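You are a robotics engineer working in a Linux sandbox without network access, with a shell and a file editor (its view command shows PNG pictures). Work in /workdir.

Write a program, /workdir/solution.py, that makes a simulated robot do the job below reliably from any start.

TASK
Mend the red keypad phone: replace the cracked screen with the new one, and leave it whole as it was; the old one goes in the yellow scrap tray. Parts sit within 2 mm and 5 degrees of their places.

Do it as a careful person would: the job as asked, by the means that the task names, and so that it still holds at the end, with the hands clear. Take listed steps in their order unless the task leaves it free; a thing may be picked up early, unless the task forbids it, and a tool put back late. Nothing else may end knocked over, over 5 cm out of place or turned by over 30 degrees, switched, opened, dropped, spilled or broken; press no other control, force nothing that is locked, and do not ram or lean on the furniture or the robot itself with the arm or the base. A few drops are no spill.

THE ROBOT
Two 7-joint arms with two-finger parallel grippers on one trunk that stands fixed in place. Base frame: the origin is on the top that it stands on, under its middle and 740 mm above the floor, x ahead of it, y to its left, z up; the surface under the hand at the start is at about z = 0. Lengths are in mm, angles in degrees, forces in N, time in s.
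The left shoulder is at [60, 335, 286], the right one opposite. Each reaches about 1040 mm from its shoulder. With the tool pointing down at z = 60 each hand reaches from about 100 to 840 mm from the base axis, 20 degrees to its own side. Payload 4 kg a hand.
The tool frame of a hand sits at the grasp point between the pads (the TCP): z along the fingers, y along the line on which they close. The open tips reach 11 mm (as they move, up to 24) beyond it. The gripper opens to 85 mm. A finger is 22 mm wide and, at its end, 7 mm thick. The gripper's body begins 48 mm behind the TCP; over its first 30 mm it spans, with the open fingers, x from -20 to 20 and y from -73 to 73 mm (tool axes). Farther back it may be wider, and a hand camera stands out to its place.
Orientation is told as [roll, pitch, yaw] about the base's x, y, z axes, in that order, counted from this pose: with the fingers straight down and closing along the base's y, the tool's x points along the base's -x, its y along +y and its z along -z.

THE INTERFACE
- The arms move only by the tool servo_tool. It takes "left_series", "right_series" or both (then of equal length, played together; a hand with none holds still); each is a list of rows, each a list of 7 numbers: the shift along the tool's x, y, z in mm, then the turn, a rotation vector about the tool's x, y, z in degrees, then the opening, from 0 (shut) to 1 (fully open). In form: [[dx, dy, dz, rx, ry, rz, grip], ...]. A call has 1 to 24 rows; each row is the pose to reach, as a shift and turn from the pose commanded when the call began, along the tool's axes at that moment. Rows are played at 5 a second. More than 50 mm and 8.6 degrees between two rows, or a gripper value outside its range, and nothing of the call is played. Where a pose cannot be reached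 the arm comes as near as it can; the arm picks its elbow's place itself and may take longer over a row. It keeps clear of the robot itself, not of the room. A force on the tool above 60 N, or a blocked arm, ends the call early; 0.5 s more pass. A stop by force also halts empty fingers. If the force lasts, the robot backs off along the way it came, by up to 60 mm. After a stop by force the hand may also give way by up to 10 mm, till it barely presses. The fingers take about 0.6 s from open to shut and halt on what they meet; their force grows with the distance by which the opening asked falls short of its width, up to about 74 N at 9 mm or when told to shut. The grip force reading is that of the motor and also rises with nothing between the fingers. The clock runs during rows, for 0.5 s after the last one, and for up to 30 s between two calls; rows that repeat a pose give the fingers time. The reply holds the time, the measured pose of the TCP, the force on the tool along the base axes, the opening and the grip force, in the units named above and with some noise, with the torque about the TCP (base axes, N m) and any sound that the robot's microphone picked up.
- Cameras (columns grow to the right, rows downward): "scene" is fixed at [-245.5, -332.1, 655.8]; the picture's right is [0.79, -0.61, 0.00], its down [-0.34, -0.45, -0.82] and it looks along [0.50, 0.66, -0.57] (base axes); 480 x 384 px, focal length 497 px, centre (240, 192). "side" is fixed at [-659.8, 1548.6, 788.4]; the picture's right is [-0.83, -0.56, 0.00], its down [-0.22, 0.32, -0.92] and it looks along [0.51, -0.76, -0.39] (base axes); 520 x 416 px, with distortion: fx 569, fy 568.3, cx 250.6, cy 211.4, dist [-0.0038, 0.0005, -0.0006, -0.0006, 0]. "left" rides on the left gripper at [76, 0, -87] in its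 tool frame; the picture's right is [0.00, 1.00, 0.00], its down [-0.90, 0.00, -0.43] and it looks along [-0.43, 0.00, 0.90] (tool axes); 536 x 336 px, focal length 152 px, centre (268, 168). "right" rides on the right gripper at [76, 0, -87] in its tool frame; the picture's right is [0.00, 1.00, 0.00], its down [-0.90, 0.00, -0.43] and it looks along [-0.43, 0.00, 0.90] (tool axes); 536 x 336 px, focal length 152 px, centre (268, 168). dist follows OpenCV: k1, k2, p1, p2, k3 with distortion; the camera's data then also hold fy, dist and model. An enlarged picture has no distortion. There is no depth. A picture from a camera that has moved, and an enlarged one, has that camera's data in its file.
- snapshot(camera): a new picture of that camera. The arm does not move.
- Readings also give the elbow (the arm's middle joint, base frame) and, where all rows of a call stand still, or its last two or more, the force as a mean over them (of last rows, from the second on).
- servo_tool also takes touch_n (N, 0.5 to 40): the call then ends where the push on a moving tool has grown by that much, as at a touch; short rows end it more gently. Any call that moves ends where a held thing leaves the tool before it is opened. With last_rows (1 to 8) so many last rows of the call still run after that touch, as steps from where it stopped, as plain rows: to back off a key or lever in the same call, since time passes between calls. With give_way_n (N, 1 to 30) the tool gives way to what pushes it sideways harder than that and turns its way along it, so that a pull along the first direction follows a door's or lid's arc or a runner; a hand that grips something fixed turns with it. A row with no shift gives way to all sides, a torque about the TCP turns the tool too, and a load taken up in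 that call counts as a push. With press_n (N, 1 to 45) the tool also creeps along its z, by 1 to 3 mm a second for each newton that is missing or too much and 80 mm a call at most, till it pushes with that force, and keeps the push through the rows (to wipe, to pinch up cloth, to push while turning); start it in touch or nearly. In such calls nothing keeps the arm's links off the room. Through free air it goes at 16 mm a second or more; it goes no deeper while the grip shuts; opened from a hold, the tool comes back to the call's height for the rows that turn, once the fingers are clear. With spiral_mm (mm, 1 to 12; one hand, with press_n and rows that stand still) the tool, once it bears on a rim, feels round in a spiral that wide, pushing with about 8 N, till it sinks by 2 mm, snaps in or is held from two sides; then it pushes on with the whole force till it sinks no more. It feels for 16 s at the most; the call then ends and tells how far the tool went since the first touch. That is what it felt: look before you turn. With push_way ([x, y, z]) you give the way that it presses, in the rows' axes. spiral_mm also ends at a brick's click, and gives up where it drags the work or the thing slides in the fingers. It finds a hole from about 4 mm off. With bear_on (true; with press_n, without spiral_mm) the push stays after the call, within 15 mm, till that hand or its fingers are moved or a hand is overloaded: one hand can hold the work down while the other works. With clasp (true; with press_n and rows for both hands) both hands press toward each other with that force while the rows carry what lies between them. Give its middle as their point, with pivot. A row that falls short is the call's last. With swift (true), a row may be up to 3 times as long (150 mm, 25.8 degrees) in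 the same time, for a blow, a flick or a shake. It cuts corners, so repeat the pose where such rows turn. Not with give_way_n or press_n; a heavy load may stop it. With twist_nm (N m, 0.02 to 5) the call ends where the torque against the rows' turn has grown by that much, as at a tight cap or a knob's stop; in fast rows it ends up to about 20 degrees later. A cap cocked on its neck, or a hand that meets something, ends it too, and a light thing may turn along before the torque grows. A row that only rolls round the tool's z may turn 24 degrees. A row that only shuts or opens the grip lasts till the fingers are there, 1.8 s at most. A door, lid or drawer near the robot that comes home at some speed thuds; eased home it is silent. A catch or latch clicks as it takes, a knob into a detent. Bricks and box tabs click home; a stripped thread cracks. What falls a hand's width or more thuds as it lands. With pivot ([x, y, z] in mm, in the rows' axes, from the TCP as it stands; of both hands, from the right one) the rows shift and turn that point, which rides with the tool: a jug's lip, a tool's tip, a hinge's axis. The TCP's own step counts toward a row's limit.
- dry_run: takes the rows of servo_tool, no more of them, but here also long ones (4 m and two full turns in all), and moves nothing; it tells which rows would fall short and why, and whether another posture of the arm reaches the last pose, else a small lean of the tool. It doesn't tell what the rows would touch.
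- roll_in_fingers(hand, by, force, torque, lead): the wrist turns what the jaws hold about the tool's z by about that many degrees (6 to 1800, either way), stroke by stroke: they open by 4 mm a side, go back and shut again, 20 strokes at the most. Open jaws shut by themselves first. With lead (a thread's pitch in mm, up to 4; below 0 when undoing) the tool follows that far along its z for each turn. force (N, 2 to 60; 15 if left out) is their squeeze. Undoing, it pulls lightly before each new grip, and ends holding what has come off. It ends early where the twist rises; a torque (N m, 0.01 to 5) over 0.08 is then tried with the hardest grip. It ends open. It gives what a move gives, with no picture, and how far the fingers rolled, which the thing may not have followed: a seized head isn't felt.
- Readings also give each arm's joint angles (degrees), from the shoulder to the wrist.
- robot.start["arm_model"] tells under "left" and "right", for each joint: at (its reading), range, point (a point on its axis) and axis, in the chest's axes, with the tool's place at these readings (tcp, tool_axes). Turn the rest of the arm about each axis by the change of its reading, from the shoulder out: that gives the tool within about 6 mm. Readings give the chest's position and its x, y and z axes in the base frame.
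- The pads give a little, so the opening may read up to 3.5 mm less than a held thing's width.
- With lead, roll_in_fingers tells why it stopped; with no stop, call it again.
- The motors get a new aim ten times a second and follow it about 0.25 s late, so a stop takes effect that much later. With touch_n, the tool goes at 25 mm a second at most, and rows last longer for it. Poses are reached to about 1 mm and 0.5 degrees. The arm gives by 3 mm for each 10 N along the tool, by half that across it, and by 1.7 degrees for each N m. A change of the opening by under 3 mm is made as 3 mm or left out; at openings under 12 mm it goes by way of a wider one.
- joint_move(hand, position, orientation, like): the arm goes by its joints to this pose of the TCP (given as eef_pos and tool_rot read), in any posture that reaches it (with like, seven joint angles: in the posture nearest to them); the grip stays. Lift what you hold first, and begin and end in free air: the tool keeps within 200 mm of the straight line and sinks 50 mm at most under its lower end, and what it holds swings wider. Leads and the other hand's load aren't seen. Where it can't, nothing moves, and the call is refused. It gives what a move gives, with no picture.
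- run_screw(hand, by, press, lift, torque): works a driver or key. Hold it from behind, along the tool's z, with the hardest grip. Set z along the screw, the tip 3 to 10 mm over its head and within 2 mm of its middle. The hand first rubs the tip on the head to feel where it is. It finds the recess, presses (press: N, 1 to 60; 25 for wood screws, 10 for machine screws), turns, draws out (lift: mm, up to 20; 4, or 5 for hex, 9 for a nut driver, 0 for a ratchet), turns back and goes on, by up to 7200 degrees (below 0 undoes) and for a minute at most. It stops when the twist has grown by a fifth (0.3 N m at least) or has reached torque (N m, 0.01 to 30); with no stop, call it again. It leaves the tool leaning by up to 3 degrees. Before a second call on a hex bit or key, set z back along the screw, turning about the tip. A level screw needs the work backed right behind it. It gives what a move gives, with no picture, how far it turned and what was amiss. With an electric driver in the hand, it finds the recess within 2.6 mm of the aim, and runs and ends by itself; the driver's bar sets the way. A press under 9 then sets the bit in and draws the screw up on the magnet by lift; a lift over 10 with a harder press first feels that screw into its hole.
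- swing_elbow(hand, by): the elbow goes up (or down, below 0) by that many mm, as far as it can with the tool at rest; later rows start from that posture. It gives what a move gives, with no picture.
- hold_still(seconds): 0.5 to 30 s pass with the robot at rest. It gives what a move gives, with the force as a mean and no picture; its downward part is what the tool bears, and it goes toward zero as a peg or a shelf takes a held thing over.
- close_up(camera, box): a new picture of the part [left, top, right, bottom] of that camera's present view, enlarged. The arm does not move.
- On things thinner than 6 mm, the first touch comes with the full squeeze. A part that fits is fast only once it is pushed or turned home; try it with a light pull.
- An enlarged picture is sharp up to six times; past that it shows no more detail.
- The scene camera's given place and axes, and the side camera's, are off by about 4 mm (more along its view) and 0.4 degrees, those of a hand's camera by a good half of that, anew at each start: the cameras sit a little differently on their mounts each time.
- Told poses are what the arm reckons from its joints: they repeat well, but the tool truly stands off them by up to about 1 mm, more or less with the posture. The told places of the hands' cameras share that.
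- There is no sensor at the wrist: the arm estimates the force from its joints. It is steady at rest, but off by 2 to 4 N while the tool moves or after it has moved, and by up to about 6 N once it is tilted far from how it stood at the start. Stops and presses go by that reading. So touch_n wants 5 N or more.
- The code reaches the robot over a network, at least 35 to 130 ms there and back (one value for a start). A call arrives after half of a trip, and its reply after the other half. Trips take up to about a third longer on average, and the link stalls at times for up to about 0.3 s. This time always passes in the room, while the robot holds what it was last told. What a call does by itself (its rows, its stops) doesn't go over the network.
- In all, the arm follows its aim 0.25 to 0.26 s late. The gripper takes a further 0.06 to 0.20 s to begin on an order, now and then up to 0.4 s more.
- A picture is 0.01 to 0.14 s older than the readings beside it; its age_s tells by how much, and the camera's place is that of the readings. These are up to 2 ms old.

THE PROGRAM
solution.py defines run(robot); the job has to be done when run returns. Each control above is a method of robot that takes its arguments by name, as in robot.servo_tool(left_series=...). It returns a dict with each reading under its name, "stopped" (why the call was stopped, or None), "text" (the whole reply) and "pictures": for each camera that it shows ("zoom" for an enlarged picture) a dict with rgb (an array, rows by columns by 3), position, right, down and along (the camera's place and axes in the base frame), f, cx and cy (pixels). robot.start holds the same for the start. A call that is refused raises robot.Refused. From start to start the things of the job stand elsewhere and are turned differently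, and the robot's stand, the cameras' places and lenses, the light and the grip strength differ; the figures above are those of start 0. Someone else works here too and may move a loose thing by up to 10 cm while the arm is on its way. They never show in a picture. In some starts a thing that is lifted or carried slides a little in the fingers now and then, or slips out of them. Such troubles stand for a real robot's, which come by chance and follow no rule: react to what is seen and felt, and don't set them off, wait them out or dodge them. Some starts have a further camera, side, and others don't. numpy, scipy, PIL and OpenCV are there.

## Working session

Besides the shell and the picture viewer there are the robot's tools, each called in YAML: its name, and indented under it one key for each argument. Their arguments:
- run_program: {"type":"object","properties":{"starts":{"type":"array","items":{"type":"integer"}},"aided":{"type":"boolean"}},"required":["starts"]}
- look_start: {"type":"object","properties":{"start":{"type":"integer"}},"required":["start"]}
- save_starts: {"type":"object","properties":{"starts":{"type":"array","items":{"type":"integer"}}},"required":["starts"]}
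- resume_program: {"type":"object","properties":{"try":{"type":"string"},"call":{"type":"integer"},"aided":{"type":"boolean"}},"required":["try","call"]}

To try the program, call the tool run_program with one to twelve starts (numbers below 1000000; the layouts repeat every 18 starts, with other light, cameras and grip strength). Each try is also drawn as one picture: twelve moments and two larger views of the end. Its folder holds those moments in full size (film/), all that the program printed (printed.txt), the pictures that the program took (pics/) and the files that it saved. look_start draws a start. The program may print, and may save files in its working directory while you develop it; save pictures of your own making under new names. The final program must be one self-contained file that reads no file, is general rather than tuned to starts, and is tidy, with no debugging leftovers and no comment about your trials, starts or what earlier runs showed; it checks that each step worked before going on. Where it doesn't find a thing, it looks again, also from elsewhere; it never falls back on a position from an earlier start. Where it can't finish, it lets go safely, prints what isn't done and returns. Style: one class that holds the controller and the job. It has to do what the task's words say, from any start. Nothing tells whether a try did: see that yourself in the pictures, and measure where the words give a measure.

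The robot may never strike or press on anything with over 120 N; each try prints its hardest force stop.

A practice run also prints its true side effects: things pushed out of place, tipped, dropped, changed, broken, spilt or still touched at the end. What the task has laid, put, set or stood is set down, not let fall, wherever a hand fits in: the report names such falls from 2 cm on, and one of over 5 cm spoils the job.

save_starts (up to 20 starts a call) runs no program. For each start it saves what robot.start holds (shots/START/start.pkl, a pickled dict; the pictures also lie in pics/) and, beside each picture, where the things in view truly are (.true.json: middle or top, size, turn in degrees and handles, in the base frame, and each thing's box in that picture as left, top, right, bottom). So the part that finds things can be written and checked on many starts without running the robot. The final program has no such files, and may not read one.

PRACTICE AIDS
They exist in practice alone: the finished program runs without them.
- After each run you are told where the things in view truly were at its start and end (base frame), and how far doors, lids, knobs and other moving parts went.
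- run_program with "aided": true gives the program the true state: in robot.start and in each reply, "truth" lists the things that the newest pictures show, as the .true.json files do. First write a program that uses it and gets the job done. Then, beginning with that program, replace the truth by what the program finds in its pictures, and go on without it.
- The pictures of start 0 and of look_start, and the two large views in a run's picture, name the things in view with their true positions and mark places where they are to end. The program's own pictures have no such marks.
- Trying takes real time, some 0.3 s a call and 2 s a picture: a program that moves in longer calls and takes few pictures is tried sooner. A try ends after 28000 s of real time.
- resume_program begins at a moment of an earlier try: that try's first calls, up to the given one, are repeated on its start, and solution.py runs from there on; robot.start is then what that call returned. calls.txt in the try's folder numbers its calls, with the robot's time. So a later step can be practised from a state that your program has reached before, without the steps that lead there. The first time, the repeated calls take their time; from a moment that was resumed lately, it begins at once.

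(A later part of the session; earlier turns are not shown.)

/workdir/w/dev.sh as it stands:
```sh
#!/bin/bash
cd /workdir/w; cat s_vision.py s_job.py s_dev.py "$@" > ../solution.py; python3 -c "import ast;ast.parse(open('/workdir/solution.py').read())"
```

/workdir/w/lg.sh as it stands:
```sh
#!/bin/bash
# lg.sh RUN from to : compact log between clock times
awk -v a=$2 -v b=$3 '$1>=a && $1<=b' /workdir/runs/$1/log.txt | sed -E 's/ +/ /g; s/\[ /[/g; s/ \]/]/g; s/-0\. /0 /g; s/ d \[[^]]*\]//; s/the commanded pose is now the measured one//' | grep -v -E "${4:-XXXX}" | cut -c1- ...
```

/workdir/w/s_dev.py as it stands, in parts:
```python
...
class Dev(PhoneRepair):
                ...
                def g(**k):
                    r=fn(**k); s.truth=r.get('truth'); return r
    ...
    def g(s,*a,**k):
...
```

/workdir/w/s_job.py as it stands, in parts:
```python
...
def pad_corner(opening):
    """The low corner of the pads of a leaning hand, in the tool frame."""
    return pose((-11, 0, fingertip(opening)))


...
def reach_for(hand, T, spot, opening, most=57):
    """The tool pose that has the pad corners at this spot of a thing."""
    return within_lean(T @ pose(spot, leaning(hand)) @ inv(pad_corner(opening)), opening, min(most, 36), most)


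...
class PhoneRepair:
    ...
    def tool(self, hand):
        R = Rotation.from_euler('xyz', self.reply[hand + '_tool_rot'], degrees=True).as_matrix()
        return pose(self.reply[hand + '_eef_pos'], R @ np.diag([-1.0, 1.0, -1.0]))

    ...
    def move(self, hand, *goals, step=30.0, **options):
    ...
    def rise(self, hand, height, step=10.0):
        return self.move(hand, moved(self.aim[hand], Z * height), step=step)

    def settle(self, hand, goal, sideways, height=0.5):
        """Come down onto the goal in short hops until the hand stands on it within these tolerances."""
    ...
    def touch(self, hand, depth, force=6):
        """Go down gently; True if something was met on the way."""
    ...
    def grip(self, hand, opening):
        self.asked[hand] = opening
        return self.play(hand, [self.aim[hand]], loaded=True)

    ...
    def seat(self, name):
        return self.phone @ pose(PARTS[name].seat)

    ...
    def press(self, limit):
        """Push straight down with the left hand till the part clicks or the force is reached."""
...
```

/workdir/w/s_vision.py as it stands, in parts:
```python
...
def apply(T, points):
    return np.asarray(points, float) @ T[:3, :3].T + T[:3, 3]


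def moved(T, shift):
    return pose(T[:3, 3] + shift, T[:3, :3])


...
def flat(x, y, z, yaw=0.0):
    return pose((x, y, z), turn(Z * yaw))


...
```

View /workdir/w/a.png

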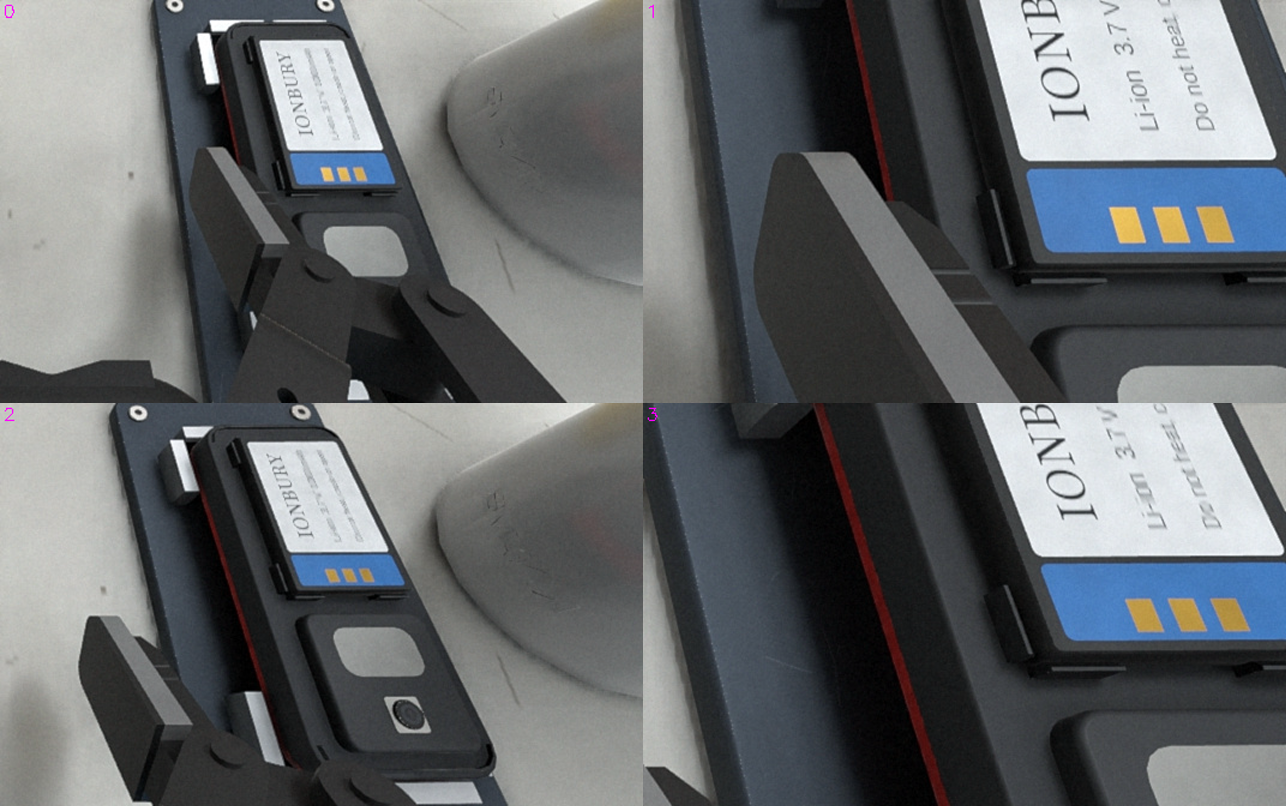

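```bash
cd /workdir/w; cat > x_pull.py <<'E'

def run(robot):
    d=Dev(robot); d.asked['left']=57; d.phone=flat(176.1,341,31.2,0.15); d.places['frame']=d.seat('frame'); d.places['rest']=flat(155,540,11)
    for depth,step in ((13,0),(11.5,0),(9,0),(9,.6),(9,.8),(11.5,.6),(11.5,.8),(9,.6),(9,.6),(13,.8),(9,.8)):
        goal=reach_for('left',d.seat('frame'),(0,-5,-depth),48); d.asked['left']=57
        d.settle('left',moved(goal,Z*3),0.3,0.3); d.touch('left',3); g=d.tool('left'); d.grip('left',37); d.sounds=[]; F=[d.reply['left_ft_force']]
        if step: d.rise('left',13,step)
        else:
            for i in range(20):
                d.move('left',moved(d.aim['left'],Z*0.8),loaded=True)
                if d.sounds: break
                F.append(d.reply['left_ft_force'])
        s1=d.sounds; d.sounds=[]
        d.settle('left',moved(g,Z*5),0.25); d.touch('left',8); d.press(45); s2=d.sounds; d.sounds=[]
        if len(s1)>len(s2): d.press(45)
        print(depth,step,'z%.1f'%apply(g@pad_corner(48),(0,0,0))[2],F[0],F[-1],s1,s2,d.sounds,d.notes); d.notes=[]
        d.grip('left',57); d.rise('left',8)
E
./dev.sh x_pull.py
```

```text
(no output)
```

resume_program:
  try: "030_start14"
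  call: 52

```text
start 14: the program ran to its end; ended at 371 s after 288 calls; force stops 0; side effects: none; picture: runs/036_start14/film.png
truly, at the start (base frame, mm): new screen middle [256.0, 141.0, 13.0], turned -83.0 degrees; red faceplate middle [175.0, 340.0, 19.0], turned -90.0 degrees; inner frame middle [175.0, 340.0, 24.0], turned -90.0 degrees; red battery cover middle [175.0, 340.0, 24.0], turned -90.0 degrees; yellow scrap tray top [80.0, 155.0, 4.0], turned -90.0 degrees; keypad phone leaflet middle [448.0, 399.0, 133.0], turned -82.0 degrees; screen rest middle [251.0, 140.0, 6.0], turned -83.0 degrees; ribbed rest middle [155.0, 540.0, 6.0], turned -90.0 degrees
truly, at the end (base frame, mm): new screen middle [256.0, 141.0, 13.0], turned -83.0 degrees; keypad battery middle [175.0, 321.0, 28.0], turned -90.0 degrees; red faceplate middle [175.0, 340.0, 19.0], turned -90.0 degrees; inner frame middle [175.0, 340.0, 24.0], turned -90.0 degrees; red battery cover middle [50.0, 552.0, 19.0], turned -90.0 degrees; yellow scrap tray top [80.0, 155.0, 4.0], turned -90.0 degrees; ribbed rest middle [155.0, 540.0, 6.0], turned -90.0 degrees; yellow scrap tray middle [80.0, 155.0, 13.0], turned -90.0 degrees; screen rest middle [251.0, 140.0, 6.0], turned -83.0 degrees; keypad phone leaflet middle [448.0, 399.0, 133.0], turned -82.0 degrees
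13 0 z17.7 [0.2, -0.4, -0.1] [0.6, 1.9, -26.3] ['pop', 'pop'] ['snap'] ['snap'] ['p25', 'p38']
11.5 0 z19.0 [1.9, -0.3, 0.4] [1.2, 2.4, -21.7] ['pop'] ['snap'] [] ['p25']
9 0 z20.7 [0.7, -0.1, -1.0] [3.1, 0.5, -21.6] ['pop'] ['snap'] [] ['p25']
9 0.6 z21.6 [1.4, 0.4, -0.1] [1.4, 0.4, -0.1] ['pop'] ['snap'] [] ['p26']
9 0.8 z21.7 [0.6, -1.1, 0.2] [0.6, -1.1, 0.2] ['pop'] ['snap'] [] ['p38']
11.5 0.6 z18.9 [-0.1, -0.6, -0.7] [-0.1, -0.6, -0.7] ['pop'] ['snap'] [] ['p25']
11.5 0.8 z18.8 [0.1, 0.0, -0.9] [0.1, 0.0, -0.9] ['pop'] ['snap'] [] ['p26']
9 0.6 z21.1 [1.1, -0.8, 0.8] [1.1, -0.8, 0.8] ['pop'] ['snap'] [] ['p38']
9 0.6 z21.7 [1.5, -1.0, -0.1] [1.5, -1.0, -0.1] ['pop'] ['snap'] [] ['p22']
13 0.8 z17.5 [1.2, 0.0, -1.0] [1.2, 0.0, -1.0] ['pop', 'pop'] ['snap'] ['snap'] ['p25', 'p36']
9 0.8 z21.6 [-0.3, -0.6, -1.8] [-0.3, -0.6, -1.8] ['pop', 'pop'] ['snap'] ['snap'] ['p25', 'p36']
```

```bash
cd /workdir; w/lg.sh 034_start12 154 232 '> choose_grip|> reach_down|settle' | head -44 | cut -c1-130; echo;  w/lg.sh 034_start0 232 290 '> choose_grip|> reach_down|settle' | head -30 | cut -c1-130
```

```text
 154.1 ** |pla@154 218,417,-11:
 159.0 > find left plate ..
 160.8 < found #26 [222.39 418.34 8.04] r[1.63 14.49 -4.75] true [223.0, 416.0, 6.0] -5.0 15
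 160.8 < carry False
 160.8 > pick left plate
 164.3 measure #27 plate [223.55 417.81 8.27] r[4. 16.83 -6.17] free 0.94 dz -0.1 true [223.0, 416.0, 6.0] -5.0 15 w 43.5
 164.3 < choose_grip (0.34, 57)
 169.3 touch 7.8 True [0.1 -0.2 -6.2] [-0.18 -0.11 -0.03]
 169.3 < reach_down True
 172.6 measure #28 plate [222.87 416.86 6.86] r[1.48 15.5 -4.67] free 0.88 dz -0.2 true [223.0, 416.0, 6.0] -4.0 16 w 43.5
 172.6 < choose_grip (0, 57)
 176.5 touch 8.3 True [0.7 -0.3 -4.] [0.02 -0.07 -0.03]
 176.5 < reach_down True
 179.8 measure #29 plate [225.51 416.26 6.03] r[0.65 13.12 -8.18] free 0.92 dz 0.0 true [225.0, 415.0, 5.0] -8.0 13 w 43.5
 179.8 > drag left plate
 183.8 touch 16.0 True [-0.3 0.3 -9.8] [0. 0. 0.]
 188.5 measure #30 plate [226.03 428.68 8.05] r[3.62 14.84 -5.25] free 0.87 dz -2.8 true [225.0, 427.0, 5.0] -4.0 14 w 43.5
 189.5 measure #31 plate [225.29 427.92 6.25] r[2.25 15.3 -5.33] free 0.88 dz -0.3 true [225.0, 427.0, 5.0] -4.0 14 w 43.5
 189.5 < choose_grip (0.18, 57)
 193.6 touch 8.8 True [0.3 0.4 -3.3] [0.01 -0.07 0.07]
 193.6 < reach_down True
 196.9 measure #32 plate [222.16 426.91 5.95] r[-2.62 13.45 -0.02] free 0.89 dz -0.0 true [222.0, 426.0, 6.0] 1.0 14 w 44.8
 196.9 < choose_grip (-0.18, 57)
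 201.4 touch 7.8 True [0.2 -0.1 -4.3] [-0.23 -0.27 0.03]
 201.4 < reach_down True
 203.1 !! left stopped in row 1 (left hand): the held thing left the tool;  [] [225.7 431.5 29.5] goal [226.5 430.7 27.6]
 205.4 measure #33 plate [226.89 427.32 7.61] r[3.63 15.27 0.04] free 0.86 dz -0.0 true [226.0, 426.0, 5.0] 1.0 14 w 44.8
 206.6 measure #34 plate [227.33 426.99 7.22] r[4. 16.09 -0.09] free 0.84 dz 0.2 true [226.0, 426.0, 5.0] 1.0 14 w 44.8
 206.6 < choose_grip (0.34, 57)
 211.4 touch 8.2 True [-0.2 0. -5.] [0.1 0.03 -0.1]
 211.4 < reach_down True
 215.1 measure #35 plate [226.05 426.83 6.35] r[2.84 15.76 0.53] free 0.83 dz -0.1 true [226.0, 426.0, 5.0] 2.0 14 w 44.8
 215.1 > drag left plate
 219.4 touch 16.0 True [0.4 -0.1 -10.8] [-0.1 -0.03 0.]
 224.0 measure #36 plate None free 0.00 dz -0.9 d None true [223.0, 426.0, 5.0] 4.0 16 w 44.8
 224.0 > find left plate ..
 226.3 < found #37 [223.35 427.49 7.25] r[1.26 15.68 4.11] true [223.0, 426.0, 5.0] 4.0 16
 229.7 measure #38 plate [223.74 426.81 6.31] r[1.43 17.43 3.19] free 0.82 dz -0.1 true [223.0, 426.0, 5.0] 4.0 16 w 44.8
 229.7 < choose_grip (0, 57)

 232.0 ** |new@232 202,379,-7:
 237.1 > find left new screen ..
 239.1 < found #37 [226.07 378.22 6.37] r[0.07 14.1 -1.29] true [226.0, 379.0, 6.0] -1.0 14
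 239.1 < carry False
 239.1 > pick left new screen
 243.2 measure #38 new screen [226.06 378.15 6.27] r[1.12 14.29 -1.44] free 0.99 dz -0.0 true [226.0, 379.0, 6.0] -1.0 14 w 44.4
 243.2 < choose_grip (0.34, 57)
 248.2 touch 20.1 True [0.2 -0.2 -11.8] [0.08 0.09 0.03]
 248.2 < reach_down False
 250.0 measure #39 new screen [226. 378.34 6.42] r[1.5 14.34 -1.46] free 0.99 dz 0.0 true [226.0, 379.0, 6.0] -1.0 14 w 44.4
 250.0 < choose_grip (0.34, 38)
 256.3 touch 20.1 True [0.2 0.3 -11.8] [0.1 0.02 0.]
 256.3 < reach_down False
 258.3 measure #40 new screen [225.97 378.38 6.19] r[1.4 14.4 -1.47] free 0.99 dz 0.0 true [226.0, 379.0, 6.0] -1.0 14 w 44.4
 258.3 > drag left new screen
 261.9 touch 16.0 True [0.3 0.1 -8.4] [0.1 0.02 0.]
 266.6 measure #41 new screen None free 0.00 dz -3.1 d None true [228.0, 379.0, 5.0] -1.0 13 w 44.4
 266.6 > find left new screen ..
 268.7 < found #42 [228.5 378.29 6.67] r[0.95 13.9 -0.64] true [228.0, 379.0, 5.0] -1.0 13
 272.1 measure #43 new screen [228.18 378.26 5.71] r[1.13 13.24 -0.67] free 1.00 dz -0.0 true [228.0, 379.0, 5.0] -1.0 13 w 44.4
 272.1 < choose_grip (0, 57)
 277.4 touch 21.2 True [0. 0.1 -10.9] [-0.02 0.07 0.03]
 277.4 < reach_down False
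 279.3 measure #44 new screen [228.4 378.21 5.52] r[0.97 13.16 -0.66] free 0.99 dz 0.0 true [228.0, 379.0, 5.0] -1.0 13 w 44.4
 279.3 < choose_grip (0.18, 57)
 285.3 touch 20.3 True [0.4 -0.1 -10.3] [-0.02 0.07 -0.07]
 285.3 < reach_down False
 287.1 measure #45 new screen [228.33 378.25 5.68] r[1.04 13.37 -0.66] free 1.00 dz 0.0 true [228.0, 379.0, 5.0] -1.0 13 w 44.4
 287.1 < choose_grip (0, 57)
```

```bash
cd /workdir; ls; ls w; wc -l w/s_*.py; cat w/dev.sh w/fin.sh w/lg.sh
```

```text
pics
runs
shots
solution.py
start0
w
a.png
b.png
c.png
dev.sh
e1.py
e2.py
e3.py
e4.py
e5.py
e6.py
e7.py
ed.py
ev.py
fin.sh
kin.py
last.sh
lg.sh
lib.py
mk.sh
mont.py
plane.py
rect.py
res.py
s_dev.py
s_job.py
s_job_028.bak
s_vision.py
s_vision_028.bak
sh.py
show.sh
t1.py
vis.py
vis0.py
vw.py
x_drop.py
x_pull.py
x_side.py
   79 w/s_dev.py
  711 w/s_job.py
  386 w/s_vision.py
 1176 total
#!/bin/bash
cd /workdir/w; cat s_vision.py s_job.py s_dev.py "$@" > ../solution.py; python3 -c "import ast;ast.parse(open('/workdir/solution.py').read())"
#!/bin/bash
cd /workdir/w; cat s_vision.py s_job.py > ../solution.py
#!/bin/bash
# lg.sh RUN from to : compact log between clock times
awk -v a=$2 -v b=$3 '$1>=a && $1<=b' /workdir/runs/$1/log.txt | sed -E 's/ +/ /g; s/\[ /[/g; s/ \]/]/g; s/-0\. /0 /g; s/ d \[[^]]*\]//; s/the commanded pose is now the measured one//' | grep -v -E "${4:-XXXX}" | cut -c1-170
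```

```bash
cd /workdir; cat w/s_job.py
```

```text
# ---------------------------------------------------------------- hands

SIDE = {'left': 1, 'right': -1}
# Tool place, swivel and lean by which each hand comes from its start to its lookout over the bench.
WAY_IN = {'left': [((400, 620, 300), 0, 0), ((260, 640, 220), 70, 30), ((165, 640, 170), 90, 50)],
          'right': [((330, 0, 280), 45, 15), ((260, 100, 170), 90, 50)]}


def leaning(hand, swivel=90, lean=50):
    return turn(-X * SIDE[hand] * lean) @ turn(Z * SIDE[hand] * swivel) @ np.diag([-1.0, 1.0, -1.0])


def pad_corner(opening):
    """The low corner of the pads of a leaning hand, in the tool frame."""
    return pose((-11, 0, fingertip(opening)))


def within_lean(tool, opening, least=20, most=57):
    """The tool pose, turned about its pad corners so that its lean from the vertical is within the limits."""
    lean = np.degrees(np.arctan2(tool[2, 0], -tool[2, 2]))
    corner = pad_corner(opening)
    return tool @ corner @ pose(R=turn(Y * (np.clip(lean, least, most) - lean))) @ inv(corner)


def reach_for(hand, T, spot, opening, most=57):
    """The tool pose that has the pad corners at this spot of a thing."""
    return within_lean(T @ pose(spot, leaning(hand)) @ inv(pad_corner(opening)), opening, min(most, 36), most)


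def gripper_points(opening):
    shares = np.stack(np.meshgrid(*(np.linspace(0, 1, count) for count in (5, 3, 8))), -1).reshape(-1, 3)
    points = np.vstack([low + shares * (high - low) for low, high in gripper_boxes(opening)])
    return np.vstack([points, points * (1, -1, 1)])


def lattice(width, length, z=0.0):
    return np.array([(x * width, y * length, z) for x in np.linspace(-0.5, 0.5, 5) for y in np.linspace(-0.5, 0.5, 7)])


# ---------------------------------------------------------------- the job

STACK = ('cover', 'frame', 'board', 'plate', 'cracked screen')
FIXTURES = {'rest': (290, 150), 'jig': (72, 170), 'faceplate': (60, 120), 'tray': (100, 120), 'stand': (90, 80)}
REST_TOP, PHONE_TOP, JIG_TOP, FACEPLATE_TOP, TRAY_TOP, TRAY_FLOOR = 11, 32, 5, 25, 25, 4
# Where the parts are laid out, from the middle of the rest.
SLOTS = {'cover': (-103, 8), 'frame': (-37, 8), 'board': (34, 15),
         'plate': (106, 47), 'cracked screen': (106, 0), 'new screen': (106, -47)}
# Points, from the phone, by which the hands pass the jig and the robot's own column.
LANES = {'left': [(0, 110, 0)], 'right': [(80, -110, 0), (80, 110, 0)]}
NUDGES = ((0, 0), (0, 0), (0, 0.45), (0, -0.45), (0.4, 0), (-0.4, 0), (0, 0.9), (0, -0.9))
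# Ways to take a part: where along its length, and the hand's greatest lean. The first is the plain grip.
GRIPS = [(share, lean) for lean in (57, 38, 24) for share in (0, 0.18, -0.18, 0.34, -0.34)]
TRIES = 8


class PhoneRepair:
    """Controller for both hands, and the repair itself. A step that can't be done raises RuntimeError."""

    def __init__(self, robot):
        self.robot, self.reply = robot, robot.start
        self.aim = {hand: self.tool(hand) for hand in SIDE}
        self.asked = {hand: 85.0 for hand in SIDE}
        self.mount = {hand: inv(self.tool(hand)) @ camera_pose(robot.start['pictures'][hand]) for hand in SIDE}
        self.camera_shift = {hand: np.zeros(3) for hand in SIDE}
        self.phone = None       # pose of the cover's top on the whole phone
        self.places = {}        # last known poses of the parts and fixtures
        self.trail = []         # where the part last picked up has been
        self.holding = None     # (hand, name) of the part in the fingers
        self.in_hand = None     # its pose in the tool frame
        self.slots = dict(SLOTS)
        self.pinch = 1.5        # depth of a grip that takes the plate and leaves the screen under it
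        self.sounds = []

    # -------- moving

    def tool(self, hand):
        R = Rotation.from_euler('xyz', self.reply[hand + '_tool_rot'], degrees=True).as_matrix()
        return pose(self.reply[hand + '_eef_pos'], R @ np.diag([-1.0, 1.0, -1.0]))

    def opening(self, hand):
        return self.reply[hand + '_grip_width']

    @property
    def clicked(self):
        return 'snap' in self.sounds

    def series(self, hand, poses):
        steps = [inv(self.aim[hand]) @ T for T in poses]
        return {hand + '_series': [[float(v) for v in (*S[:3, 3], *rotvec(S), self.asked[hand] / 85)] for S in steps]}

    def play(self, hand, poses, loaded=False, **options):
        """Run through the tool poses; False if that was cut short.

        In free air the aim is drawn toward the measured pose, so that repeated moves close in on their goal.
        """
        for first in range(0, len(poses), 24):
            batch = poses[first:first + 24]
            self.reply = self.robot.servo_tool(**self.series(hand, batch), **options)
            for heard in re.findall(r'^heard:(.*)', self.reply['text'], re.MULTILINE):
                self.sounds += re.findall(r'\w+', heard)
            if self.reply['stopped'] or 'out of reach' in self.reply['text']:
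                self.aim[hand] = self.tool(hand)
                return False
            self.aim[hand] = batch[-1]
        if not loaded:
            self.aim[hand] = blend(self.aim[hand], self.tool(hand), 0.4)
        return True

    def move(self, hand, *goals, step=30.0, **options):
        poses = [self.aim[hand]]
        for goal in goals:
            start = poses[-1]
            shift, spin = gap(goal, start)
            count = int(np.ceil(max(np.linalg.norm(shift) / step, np.linalg.norm(spin) / 8, 1)))
            poses += [blend(start, goal, (i + 1) / count) for i in range(count)]
        return self.play(hand, poses[1:], **options)

    def can_reach(self, hand, poses):
        return 'every row is in reach' in self.robot.dry_run(**self.series(hand, poses))['text']

    def rise(self, hand, height, step=10.0):
        return self.move(hand, moved(self.aim[hand], Z * height), step=step)

    def settle(self, hand, goal, sideways, height=0.5):
        """Come down onto the goal in short hops until the hand stands on it within these tolerances."""
        for _ in range(8):
            if not self.move(hand, moved(goal, Z * 3), moved(goal, Z * 3), goal, step=8):
                return False
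            shift, spin = gap(self.tool(hand), goal)
            if (np.abs([*shift, spin[2]]) < (sideways, sideways, height, sideways)).all():
                break
        return np.abs(shift).max() < 1.5

    def touch(self, hand, depth, force=6):
        """Go down gently; True if something was met on the way."""
        if not self.move(hand, moved(self.aim[hand], -Z * depth), step=1.5, loaded=True, touch_n=force):
            return True
        lag = self.tool(hand)[2, 3] - self.aim[hand][2, 3]
        if lag > 1.0:
            self.move(hand, moved(self.aim[hand], Z * (lag - 0.5)), loaded=True)
        return lag > 1.0

    def grip(self, hand, opening):
        self.asked[hand] = opening
        return self.play(hand, [self.aim[hand]], loaded=True)

    def route(self, hand, start, goal, step):
        """Poses from start to goal along the hand's lane."""
        a, b = start[:3, 3], goal[:3, 3]
        near, far = sorted((a, b), key=lambda p: p[1])
        lane = [(max(x, far[0]), y, z) for x, y, z in apply(self.phone, LANES[hand]) if near[1] + 10 < y < far[1] - 10]
        points = np.array([a, *sorted(lane, key=lambda p: abs(p[1] - a[1])), b])[:, :2]
        way = np.r_[0, np.cumsum(np.linalg.norm(np.diff(points, axis=0), axis=1) + 1e-6)]
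        count = int(np.ceil(max(way[-1] / step, np.linalg.norm(gap(goal, start)[1]) / 5)))
        poses = [blend(start, goal, i / count) for i in range(count + 1)]
        for i, T in enumerate(poses):
            T[:2, 3] = [np.interp(way[-1] * i / count, way, column) for column in points.T]
        return poses

    def travel(self, hand, goal, opening):
        """Take the empty hand to a tool pose, over everything on the bench."""
        if self.asked[hand] > opening + 20:
            self.grip(hand, opening)
        self.asked[hand] = opening
        poses = []
        if np.linalg.norm(gap(goal, self.aim[hand])[0][:2]) > 15:
            poses = [moved(T, Z * max(0, 76 - T[2, 3])) for T in self.route(hand, self.aim[hand], goal, 29)]
        return self.move(hand, *poses, goal, step=35)

    def withdraw(self, hand):
        place, swivel, lean = WAY_IN[hand][-1]
        self.travel(hand, pose(place, leaning(hand, swivel, lean)), 60)

    # -------- looking

    def view(self, hand, picture):
        tool = self.tool(hand)
        view = dict(picture, tool=tool, opening=self.opening(hand))
        view['position'] = picture['position'] + tool[:3, :3] @ self.camera_shift[hand]
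        view['root'] = np.sqrt(picture['rgb'].astype(np.float32) / 255)
        return view

    def look(self, hand, points=None):
        """A new view from the hand's camera, enlarged to just show the points."""
        if points is not None:
            camera, picture = self.tool(hand) @ self.mount[hand], self.robot.start['pictures'][hand]
            uv = project(dict(picture, position=camera[:3, 3], right=camera[:3, 0], down=camera[:3, 1],
                              along=camera[:3, 2]), points)
            whole = np.array(picture['rgb'].shape[1::-1])
            low, high = np.clip([uv.min(0), uv.max(0)], 0, whole)
            share = max(((high - low) / whole).max(), 1 / 6)
            if share < 0.9:
                corner = np.clip((low + high - share * whole) / 2, 0, (1 - share) * whole)
                box_ = [int(v) for v in (*corner, *(corner + share * whole))]
                return self.view(hand, self.robot.close_up(camera=hand, box=box_)['pictures']['zoom'])
        return self.view(hand, self.robot.snapshot(camera=hand)['pictures'][hand])

    def measure(self, hand, name, guess):
        """The pose of a part near the guess, or None.

        One picture tells height and tilt only roughly. So they are taken from where the part is held,
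        or from its seat or what it lies on, if the picture agrees with that.
        """
        part = PARTS[name]
        view = self.look(hand, apply(guess, lattice(part.size[0] + 18, part.size[1] + 18)))
        T, score = fit(view, part, guess)
        if score < (FOUND if self.holding else SURE):
            other, other_score = fit_widely(view, part, guess)
            if other_score > score + 0.05:
                T, score = other, other_score
        if score < FOUND:
            return None
        lying = flat(0, 0, self.ground([T[:3, 3]], name, -2)[0] + part.size[2])
        for likely in [guess] if self.holding else [self.seat(name), lying]:
            likely = likely @ flat(0, 0, 0, heading(T) - heading(likely))
            errors = np.abs([*rotvec(inv(likely) @ T)[:2], T[2, 3] - likely[2, 3]])
            if (errors < (1.5 + 120 / part.size[1], 4.5, 1.8 + part.size[2] / 6)).all():
                return fit(view, part, pose((*T[:2, 3], likely[2, 3]), likely[:3, :3]), 1, 1, 0.01)[0]
        return T

    def ground(self, points, but, margin=4):
        """The height of the highest known thing under each point."""
        tops = np.zeros(len(points))
        for name, T in self.places.items():
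            size = FIXTURES[name] if name in FIXTURES else PARTS[name].size[:2]
            if name != but:
                over = (np.abs(apply(inv(T), points)[:, :2]) < np.divide(size, 2) + margin).all(1)
                tops = np.maximum(tops, over * apply(T, lattice(*size))[:, 2].max())
        return tops

    def clearance(self, tool, name):
        """How far the gripper, opened for this part, stays above the other things."""
        points = apply(tool, gripper_points(PARTS[name].size[0] + 8))
        return (points[:, 2] - self.ground(points, name, 0.5)).min()

    def survey_from(self, hand, spot, half):
        """A view of the bench round a spot, from behind and above it."""
        self.travel(hand, reach_for(hand, flat(*spot[:2], 85), Y * 45 * SIDE[hand], 85), 85)
        return self.look(hand, lattice(2 * half, 2 * half) + spot)

    def find(self, hand, name, spots):
        """Search for a part round these spots, then farther afield."""
        part = PARTS[name]
        for aside in ((0, 0), (45, 25), (-45, -25), (0, 100), (0, -100)):
            for spot in spots:
                spot = np.array([*np.add(spot[:2], aside), 0])
                spot[2] = min(self.ground([spot], name)[0], 15) + part.size[2]
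                T, score = search(self.survey_from(hand, spot, 100), part, spot, 115)
                if score > FOUND:
                    if name == 'plate' and abs(heading(T)) > 90:
                        T = T @ flat(0, 0, 0, 180)
                    self.places[name] = pose(T[:3, 3], T[:3, :3] if tilt(T) > 5 else turn(Z * heading(T)))
                    return
        raise RuntimeError(f'the {name} was not found')

    def hover(self, hand, name):
        """Stand with open fingers above the part's last known place; True if it is seen there."""
        part = PARTS[name]
        for _ in range(3):
            guess = self.places[name]
            above = reach_for(hand, guess, (0, SIDE[hand] * max(0, part.size[1] / 2 - 48), 0), part.size[0])
            height = max(16 + part.size[0] * abs(guess[2, 0]) / 2, 5 - self.clearance(above, name))
            self.travel(hand, moved(above, Z * height), part.size[0] + 10)
            T = self.measure(hand, name, guess)
            if T is None:
                return False
            self.places[name] = T
            if np.linalg.norm(gap(T, guess)[0]) < 4:
                break
        return True

    def locate(self, hand, name):
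        """Hover above the part, wherever it has got to."""
        for _ in range(3):
            if self.hover(hand, name):
                return self.places[name]
            self.find(hand, name, [self.places[name][:3, 3]] + self.trail[::-1])
        raise RuntimeError(f'the {name} was not seen clearly')

    def tap(self, hand, T, opening=28):
        """How much higher than T the top of a part is felt to be."""
        level = reach_for(hand, T, (0, 0, 0), opening)
        self.asked[hand] = opening
        self.move(hand, moved(level, Z * 9), moved(level, Z * 4), step=4)
        self.touch(hand, 9)
        height = self.tool(hand)[2, 3] - level[2, 3]
        self.move(hand, moved(level, Z * 7))
        return height

    # -------- handling parts

    def seat(self, name):
        return self.phone @ pose(PARTS[name].seat)

    def slot(self, name):
        return self.places['rest'] @ pose((*self.slots[name], PARTS[name].size[2]))

    def lies_at(self, name, T, tolerance):
        return name in self.places and np.linalg.norm(gap(self.places[name], T)[0]) < tolerance

    def holds(self):
        """Whether the part is still between the pads; it is noted where it was last."""
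        hand, name = self.holding
        self.places[name] = self.tool(hand) @ self.in_hand
        return abs(self.opening(hand) - PARTS[name].size[0]) < 3.5

    def gauge(self):
< truncated lines 310-406 >
...          self.grip(hand, self.opening(hand) + 4)
            self.rise(hand, 18)
        raise RuntimeError(f'the {name} could not be picked up')

    def outline(self, tool):
        """Points on the underside of the held part and of the fingertips, for this tool pose."""
        width, length, thickness = PARTS[self.holding[1]].size
        tips = [(0, side * (width / 2 + 9), 0) for side in (-1, 1)]
        return np.vstack([apply(tool @ self.in_hand, lattice(width, length, -thickness)),
                          apply(tool @ pad_corner(width), tips)])

    def carry(self, goal):
        """Bring the held part low over the bench to just above the goal; False if it slipped out."""
        hand, name = self.holding
        width = PARTS[name].size[0]
        tools = [within_lean(T @ inv(self.in_hand), width) for T in self.route(hand, self.places[name], goal, 12)]
        heights = []
        for tool in tools:
            points = self.outline(tool)
            heights.append(tool[2, 3] + self.ground(points, name).max() + 7 - points[:, 2].min())
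        index = np.arange(len(tools))
        for i, tool in enumerate(tools):
            tool[2, 3] = np.max(heights - 5.0 * np.maximum(np.abs(index - i) - 1, 0))
        self.trail += [apply(tool, self.in_hand[:3, 3]) for tool in tools[7::7]]
        arrived = self.move(hand, *tools, step=14)
        if not self.holds():
            self.trail = [p for p in self.trail if np.linalg.norm(p - self.trail[0]) + 40
                          < np.linalg.norm(self.places[name][:3, 3] - self.trail[0])]
            self.let_go()
            self.find(hand, name, [self.places[name][:3, 3]] + self.trail[::-1])
            return False
        if not arrived and np.linalg.norm(gap(self.tool(hand), tools[-1])[0]) > 8:
            raise RuntimeError(f'the way for the {name} is blocked')
        return True

    def put_down(self, floor):
        """Lower the held part till it bears on what is under it, and let go."""
        hand, name = self.holding
        for force in (6, 10):
            room = self.outline(self.tool(hand))[:, 2].min() - floor
            if not self.holds() or (self.touch(hand, room + 7, force)
                                    and self.outline(self.tool(hand))[:, 2].min() < floor + 2.5):
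                break
        self.holds()
        T, thickness = self.places[name], PARTS[name].size[2]
        self.places[name] = flat(*T[:2, 3], floor + thickness, heading(T))
        self.let_go()

    def lay_out(self, hand, name):
        """Bring a part to its slot on the rest."""
        slot = self.slot(name)
        for _ in range(TRIES):
            if self.holding is None:
                self.pick(hand, name)
            if self.carry(slot):
                self.put_down(self.places['rest'][2, 3])
                T = self.locate(hand, name)
                if tilt(T) < 5 and np.linalg.norm(gap(T, slot)[0][:2]) < 5 and abs(heading(T) - heading(slot)) < 8:
                    return
        raise RuntimeError(f'the {name} could not be laid on the rest')

    # -------- building up

    def off_seat(self, name):
        """How far the part's farthest corner is to the side of its seat, and how far its middle is above it."""
        error = inv(self.seat(name)) @ self.places[name]
        points = lattice(*PARTS[name].size[:2])
        return np.abs(apply(error, points) - points)[:, :2].max(), error[2, 3]

    def insert(self, name):
        """Lower the held part between its guides; False if it didn't go in."""
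        part, seat = PARTS[name], self.seat(name)
        drift = np.zeros(3)
        for nudge in NUDGES:
            if not self.gauge():
                return False
            goal = moved(seat @ pose((*nudge, 0)), -drift) @ inv(self.in_hand)
            self.settle('left', moved(goal, Z * (part.rim + 2)), 0.25)
            self.touch('left', part.rim + 5)
            if not self.gauge():
                return False
            aside, above = self.off_seat(name)
            low = above < max(1.3, 1.3 * part.snaps + 0.4 * part.rim) and tilt(self.places[name]) < 3
            if self.clicked or (low and aside < 1.2):
                return True
            drift += 0.5 * np.clip(gap(self.tool('left'), goal)[0], -0.5, 0.5) * (1, 1, 0)
            self.rise('left', part.rim + 4 - min(above, part.rim), 3)
        return False

    def press(self, limit):
        """Push straight down with the left hand till the part clicks or the force is reached."""
        start, unloaded = self.tool('left'), self.reply['left_ft_force'][2]
        way = -Z + 0.45 * start[:3, 2] * (1, 1, 0)
        for _ in range(20):
            load = self.reply['left_ft_force'][2] - unloaded
            if self.clicked or load > limit or start[2, 3] - self.tool('left')[2, 3] > 3.5:
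                break
            if not self.move('left', moved(self.aim['left'], way * (1.3 if load < limit - 10 else 0.7)), loaded=True):
                break
        self.move('left', self.tool('left'), step=3, loaded=True)

    def press_home(self, name):
        """Press on the part with the fingertips, at its middle and then toward its ends."""
        for share, limit in ((0, 50), (0.2, 40), (-0.2, 40), (0, 53)):
            if not self.clicked:
                level = reach_for('left', self.places[name], (0, share * PARTS[name].size[1], 0), 20)
                self.asked['left'] = 20
                self.move('left', moved(level, Z * 12), moved(level, Z * 5), step=4)
                self.touch('left', 9)
                self.press(limit)
                self.rise('left', 10)

    def install(self, name):
        """Put a part back into the phone, and check by sight and touch that it is home."""
        part, seat = PARTS[name], self.seat(name)
        for _ in range(TRIES):
            if not self.pick('left', name):
                self.lay_out('left', name)
                continue
            self.sounds = []
            if not self.carry(seat):
                continue
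            if not self.insert(name):
                if self.holds():
                    self.lay_out('left', name)
                else:
                    self.let_go()
                continue
            if part.snaps:
                self.press(32)
            self.let_go()
            self.locate('left', name)
            if self.off_seat(name)[0] < 1.3 and tilt(self.places[name]) < 6:
                if part.snaps:
                    self.press_home(name)
                if -1.2 < self.tap('left', seat) < 0.7 and (self.clicked or not part.snaps):
                    self.places[name] = seat
                    return
        raise RuntimeError(f'the {name} did not go home')

    # -------- the steps

    def come_in(self, hand):
        """Bring a hand to its lookout, and learn on the way how its camera sits."""
        self.grip(hand, 40)
        calibrated = False
        for place, swivel, lean in WAY_IN[hand]:
            if not calibrated:
                tool = self.tool(hand)
                view = self.look(hand, apply(tool, [(11, y, z) for y in (-45, 45) for z in (-22, 32)]))
                shift, score = camera_error(view, tool, self.opening(hand))
                calibrated = score > 0.55
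                self.camera_shift[hand] = shift * calibrated
            self.move(hand, pose(place, leaning(hand, swivel, lean)))

    def survey(self):
        """Find the rest and the phone, and feel the height of the phone's top."""
        self.come_in('left')
        lookout = self.aim['left']
        self.asked['left'] = 85
        for shift in ((0, 0, 0), (0, -80, 0), (70, 0, 70), (0, -160, 0)):
            self.move('left', moved(lookout, shift))
            view, ahead = self.look('left'), (lookout[:3, 3] - Y * 200) * (1, 1, 0)
            for rest in find_areas(view, 'blue', ahead + Z * 6, 400, FIXTURES['rest'])[:1]:
                self.places['rest'] = moved(rest, Z * (REST_TOP - 6))
            for area in find_areas(view, 'red', ahead + Z * (PHONE_TOP - 4), 400, PARTS['cover'].size[:2])[:3]:
                if self.phone is None:
                    near = self.look('left', apply(area, lattice(110, 170)))
                    T, score = search(near, PARTS['cover'], area[:3, 3] + Z * 4, 80)
                    if score > FOUND and tilt(T) < 10:
                        self.phone = flat(*T[:2, 3], PHONE_TOP, heading(T))
            if 'rest' in self.places and self.phone is not None:
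                break
        else:
            raise RuntimeError('the phone or the ribbed rest was not found')
        self.places['cover'] = self.phone
        T = self.locate('left', 'cover')
        self.phone = flat(*T[:2, 3], T[2, 3] + self.tap('left', T), heading(T))
        self.places['rest'] = moved(self.places['rest'], Z * (self.phone[2, 3] - PHONE_TOP))
        self.places['jig'] = moved(self.phone, Z * (JIG_TOP - PHONE_TOP))
        self.places['faceplate'] = moved(self.phone, Z * (FACEPLATE_TOP - PHONE_TOP))
        self.places.update({name: self.seat(name) for name in STACK})

    def part_plate_from_screen(self):
        """If the cracked screen came along under the plate, lift the plate off it with a shallower grip."""
        for _ in range(TRIES):
            if self.places['plate'][2, 3] < self.slot('plate')[2, 3] + 1.8:
                return
            self.places['cracked screen'] = moved(self.places['plate'], -Z * PARTS['plate'].size[2])
            self.slots.update({'plate': self.slots['cracked screen'], 'cracked screen': self.slots['plate']})
            self.pinch -= 0.12
            self.lay_out('left', 'plate')
        raise RuntimeError('the plate did not come off the cracked screen')

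    def take_off(self, name, below):
        """Pull a clipped part off. The pull may unclip the faceplate from the jig, which is then pressed back."""
        for _ in range(TRIES):
            self.sounds = []
            self.lay_out('left', name)
            if self.places[name][2, 3] < self.slot(name)[2, 3] + 3 or self.tap('left', self.places[name]) + \
                    self.places[name][2, 3] < self.slot(name)[2, 3] + 3:
                if self.sounds.count('pop') > 1:
                    self.locate('left', below)
                    self.press_home(below)
                return
            self.install(name)
        raise RuntimeError(f'the {name} did not come off alone')

    def take_apart(self):
        for count, name in enumerate(STACK):
            if self.hover('left', name) and self.lies_at(name, self.seat(name), 1.5):
                seen = self.places[name] @ inv(pose(PARTS[name].seat))
                self.phone = blend(self.phone, flat(*seen[:2, 3], self.phone[2, 3], heading(seen)), 1 / (count + 1))
            if PARTS[name].snaps:
                self.take_off(name, STACK[count + 1])
            else:
                self.lay_out('left', name)
            if name == 'plate':
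                self.part_plate_from_screen()

    def find_tray(self):
        """Look from where the right hand is; True if the tray is in view."""
        middle = apply(self.phone, (0, -200, 0)) * (1, 1, 0) + Z * TRAY_TOP / 2
        for tray in find_areas(self.look('right'), 'yellow', middle, 350, FIXTURES['tray'])[:1]:
            self.places['tray'] = moved(tray, Z * TRAY_TOP / 2)
            return True
        return False

    def search_tray(self):
        for shift in ((0, 0, 0), (-70, 0, 0), (0, -80, 30), (-90, -80, 30)):
            place, swivel, lean = WAY_IN['right'][-1]
            self.travel('right', pose(np.add(place, shift), leaning('right', swivel, lean)), 85)
            if self.find_tray():
                return
        raise RuntimeError('the scrap tray was not found')

    def bring_new_screen(self):
        self.withdraw('left')
        self.come_in('right')
        self.find('right', 'new screen', apply(self.phone, [(80, -160, 0), (80, -80, 0)]))
        self.places['stand'] = moved(self.places['new screen'], -Z * PARTS['new screen'].size[2])
        self.lay_out('right', 'new screen')
        self.withdraw('right')

    def tray_goal(self, name):
        """A pose for the held part on the tray's floor that the right hand can reach."""
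        goals = [flat(*self.places['tray'][:2, 3], TRAY_FLOOR + PARTS[name].size[2], yaw) for yaw in (35, 55, 15, 75, 0)]
        for goal in goals:
            poses = self.route('right', moved(self.places[name], Z * 25), moved(goal, Z * 25), 40)[-23:] + [goal]
            if self.can_reach('right', [T @ inv(self.in_hand) for T in poses]):
                return goal
        return goals[0]

    def in_tray(self, name):
        """Whether the part is seen lying low with the tray's yellow all round it."""
        T, around = self.locate('right', name), lattice(50, 58, -PARTS[name].size[2])
        view = self.look('right', apply(T, lattice(80, 90)))
        around = apply(T, around[(np.abs(around[:, :2]) > (20, 24)).any(1)])
        around = around[visible(view, around)]
        return T[2, 3] < 15 and len(around) > 4 and colour_map(sample(view, around[None]), 'yellow').mean() > 0.7

    def scrap(self, name):
        """Set a part down in the tray."""
        self.withdraw('left')
        for _ in range(TRIES):
            self.search_tray()
            self.pick('right', name)
            if self.carry(self.phone @ flat(40, -185, 0, 20)):
                self.find_tray()
                if self.carry(self.tray_goal(name)):
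                    self.put_down(TRAY_FLOOR)
            if self.in_tray(name):
                self.withdraw('right')
                return
        raise RuntimeError(f'the {name} is not in the tray')

    def give_up(self):
        """Set down what is held and lift the hands clear."""
        if self.holding:
            hand, name = self.holding
            if self.holds():
                self.touch(hand, max(5, self.outline(self.tool(hand))[:, 2].min() + 3))
            self.let_go()
        for hand in SIDE:
            self.rise(hand, max(0, 110 - self.aim[hand][2, 3]))

    def run(self):
        steps = [('find the phone', self.survey), ('take the phone apart', self.take_apart),
                 ('bring the new screen', self.bring_new_screen),
                 ('fit the new screen', partial(self.install, 'new screen')),
                 ('scrap the cracked screen', partial(self.scrap, 'cracked screen'))]
        steps += [(f'fit the {name}', partial(self.install, name)) for name in STACK[-2::-1]]
        for index, (_, step) in enumerate(steps):
            try:
                self.trail = []
                step()
            except (RuntimeError, self.robot.Refused) as trouble:
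                print(f'Stopped: {trouble}. Not done: ' + ', '.join(title for title, _ in steps[index:]) + '.')
                self.give_up()
                return
        self.withdraw('left')
        print('Done: the phone is whole with its new screen, and the cracked one is in the scrap tray.')


def run(robot):
    PhoneRepair(robot).run()
```

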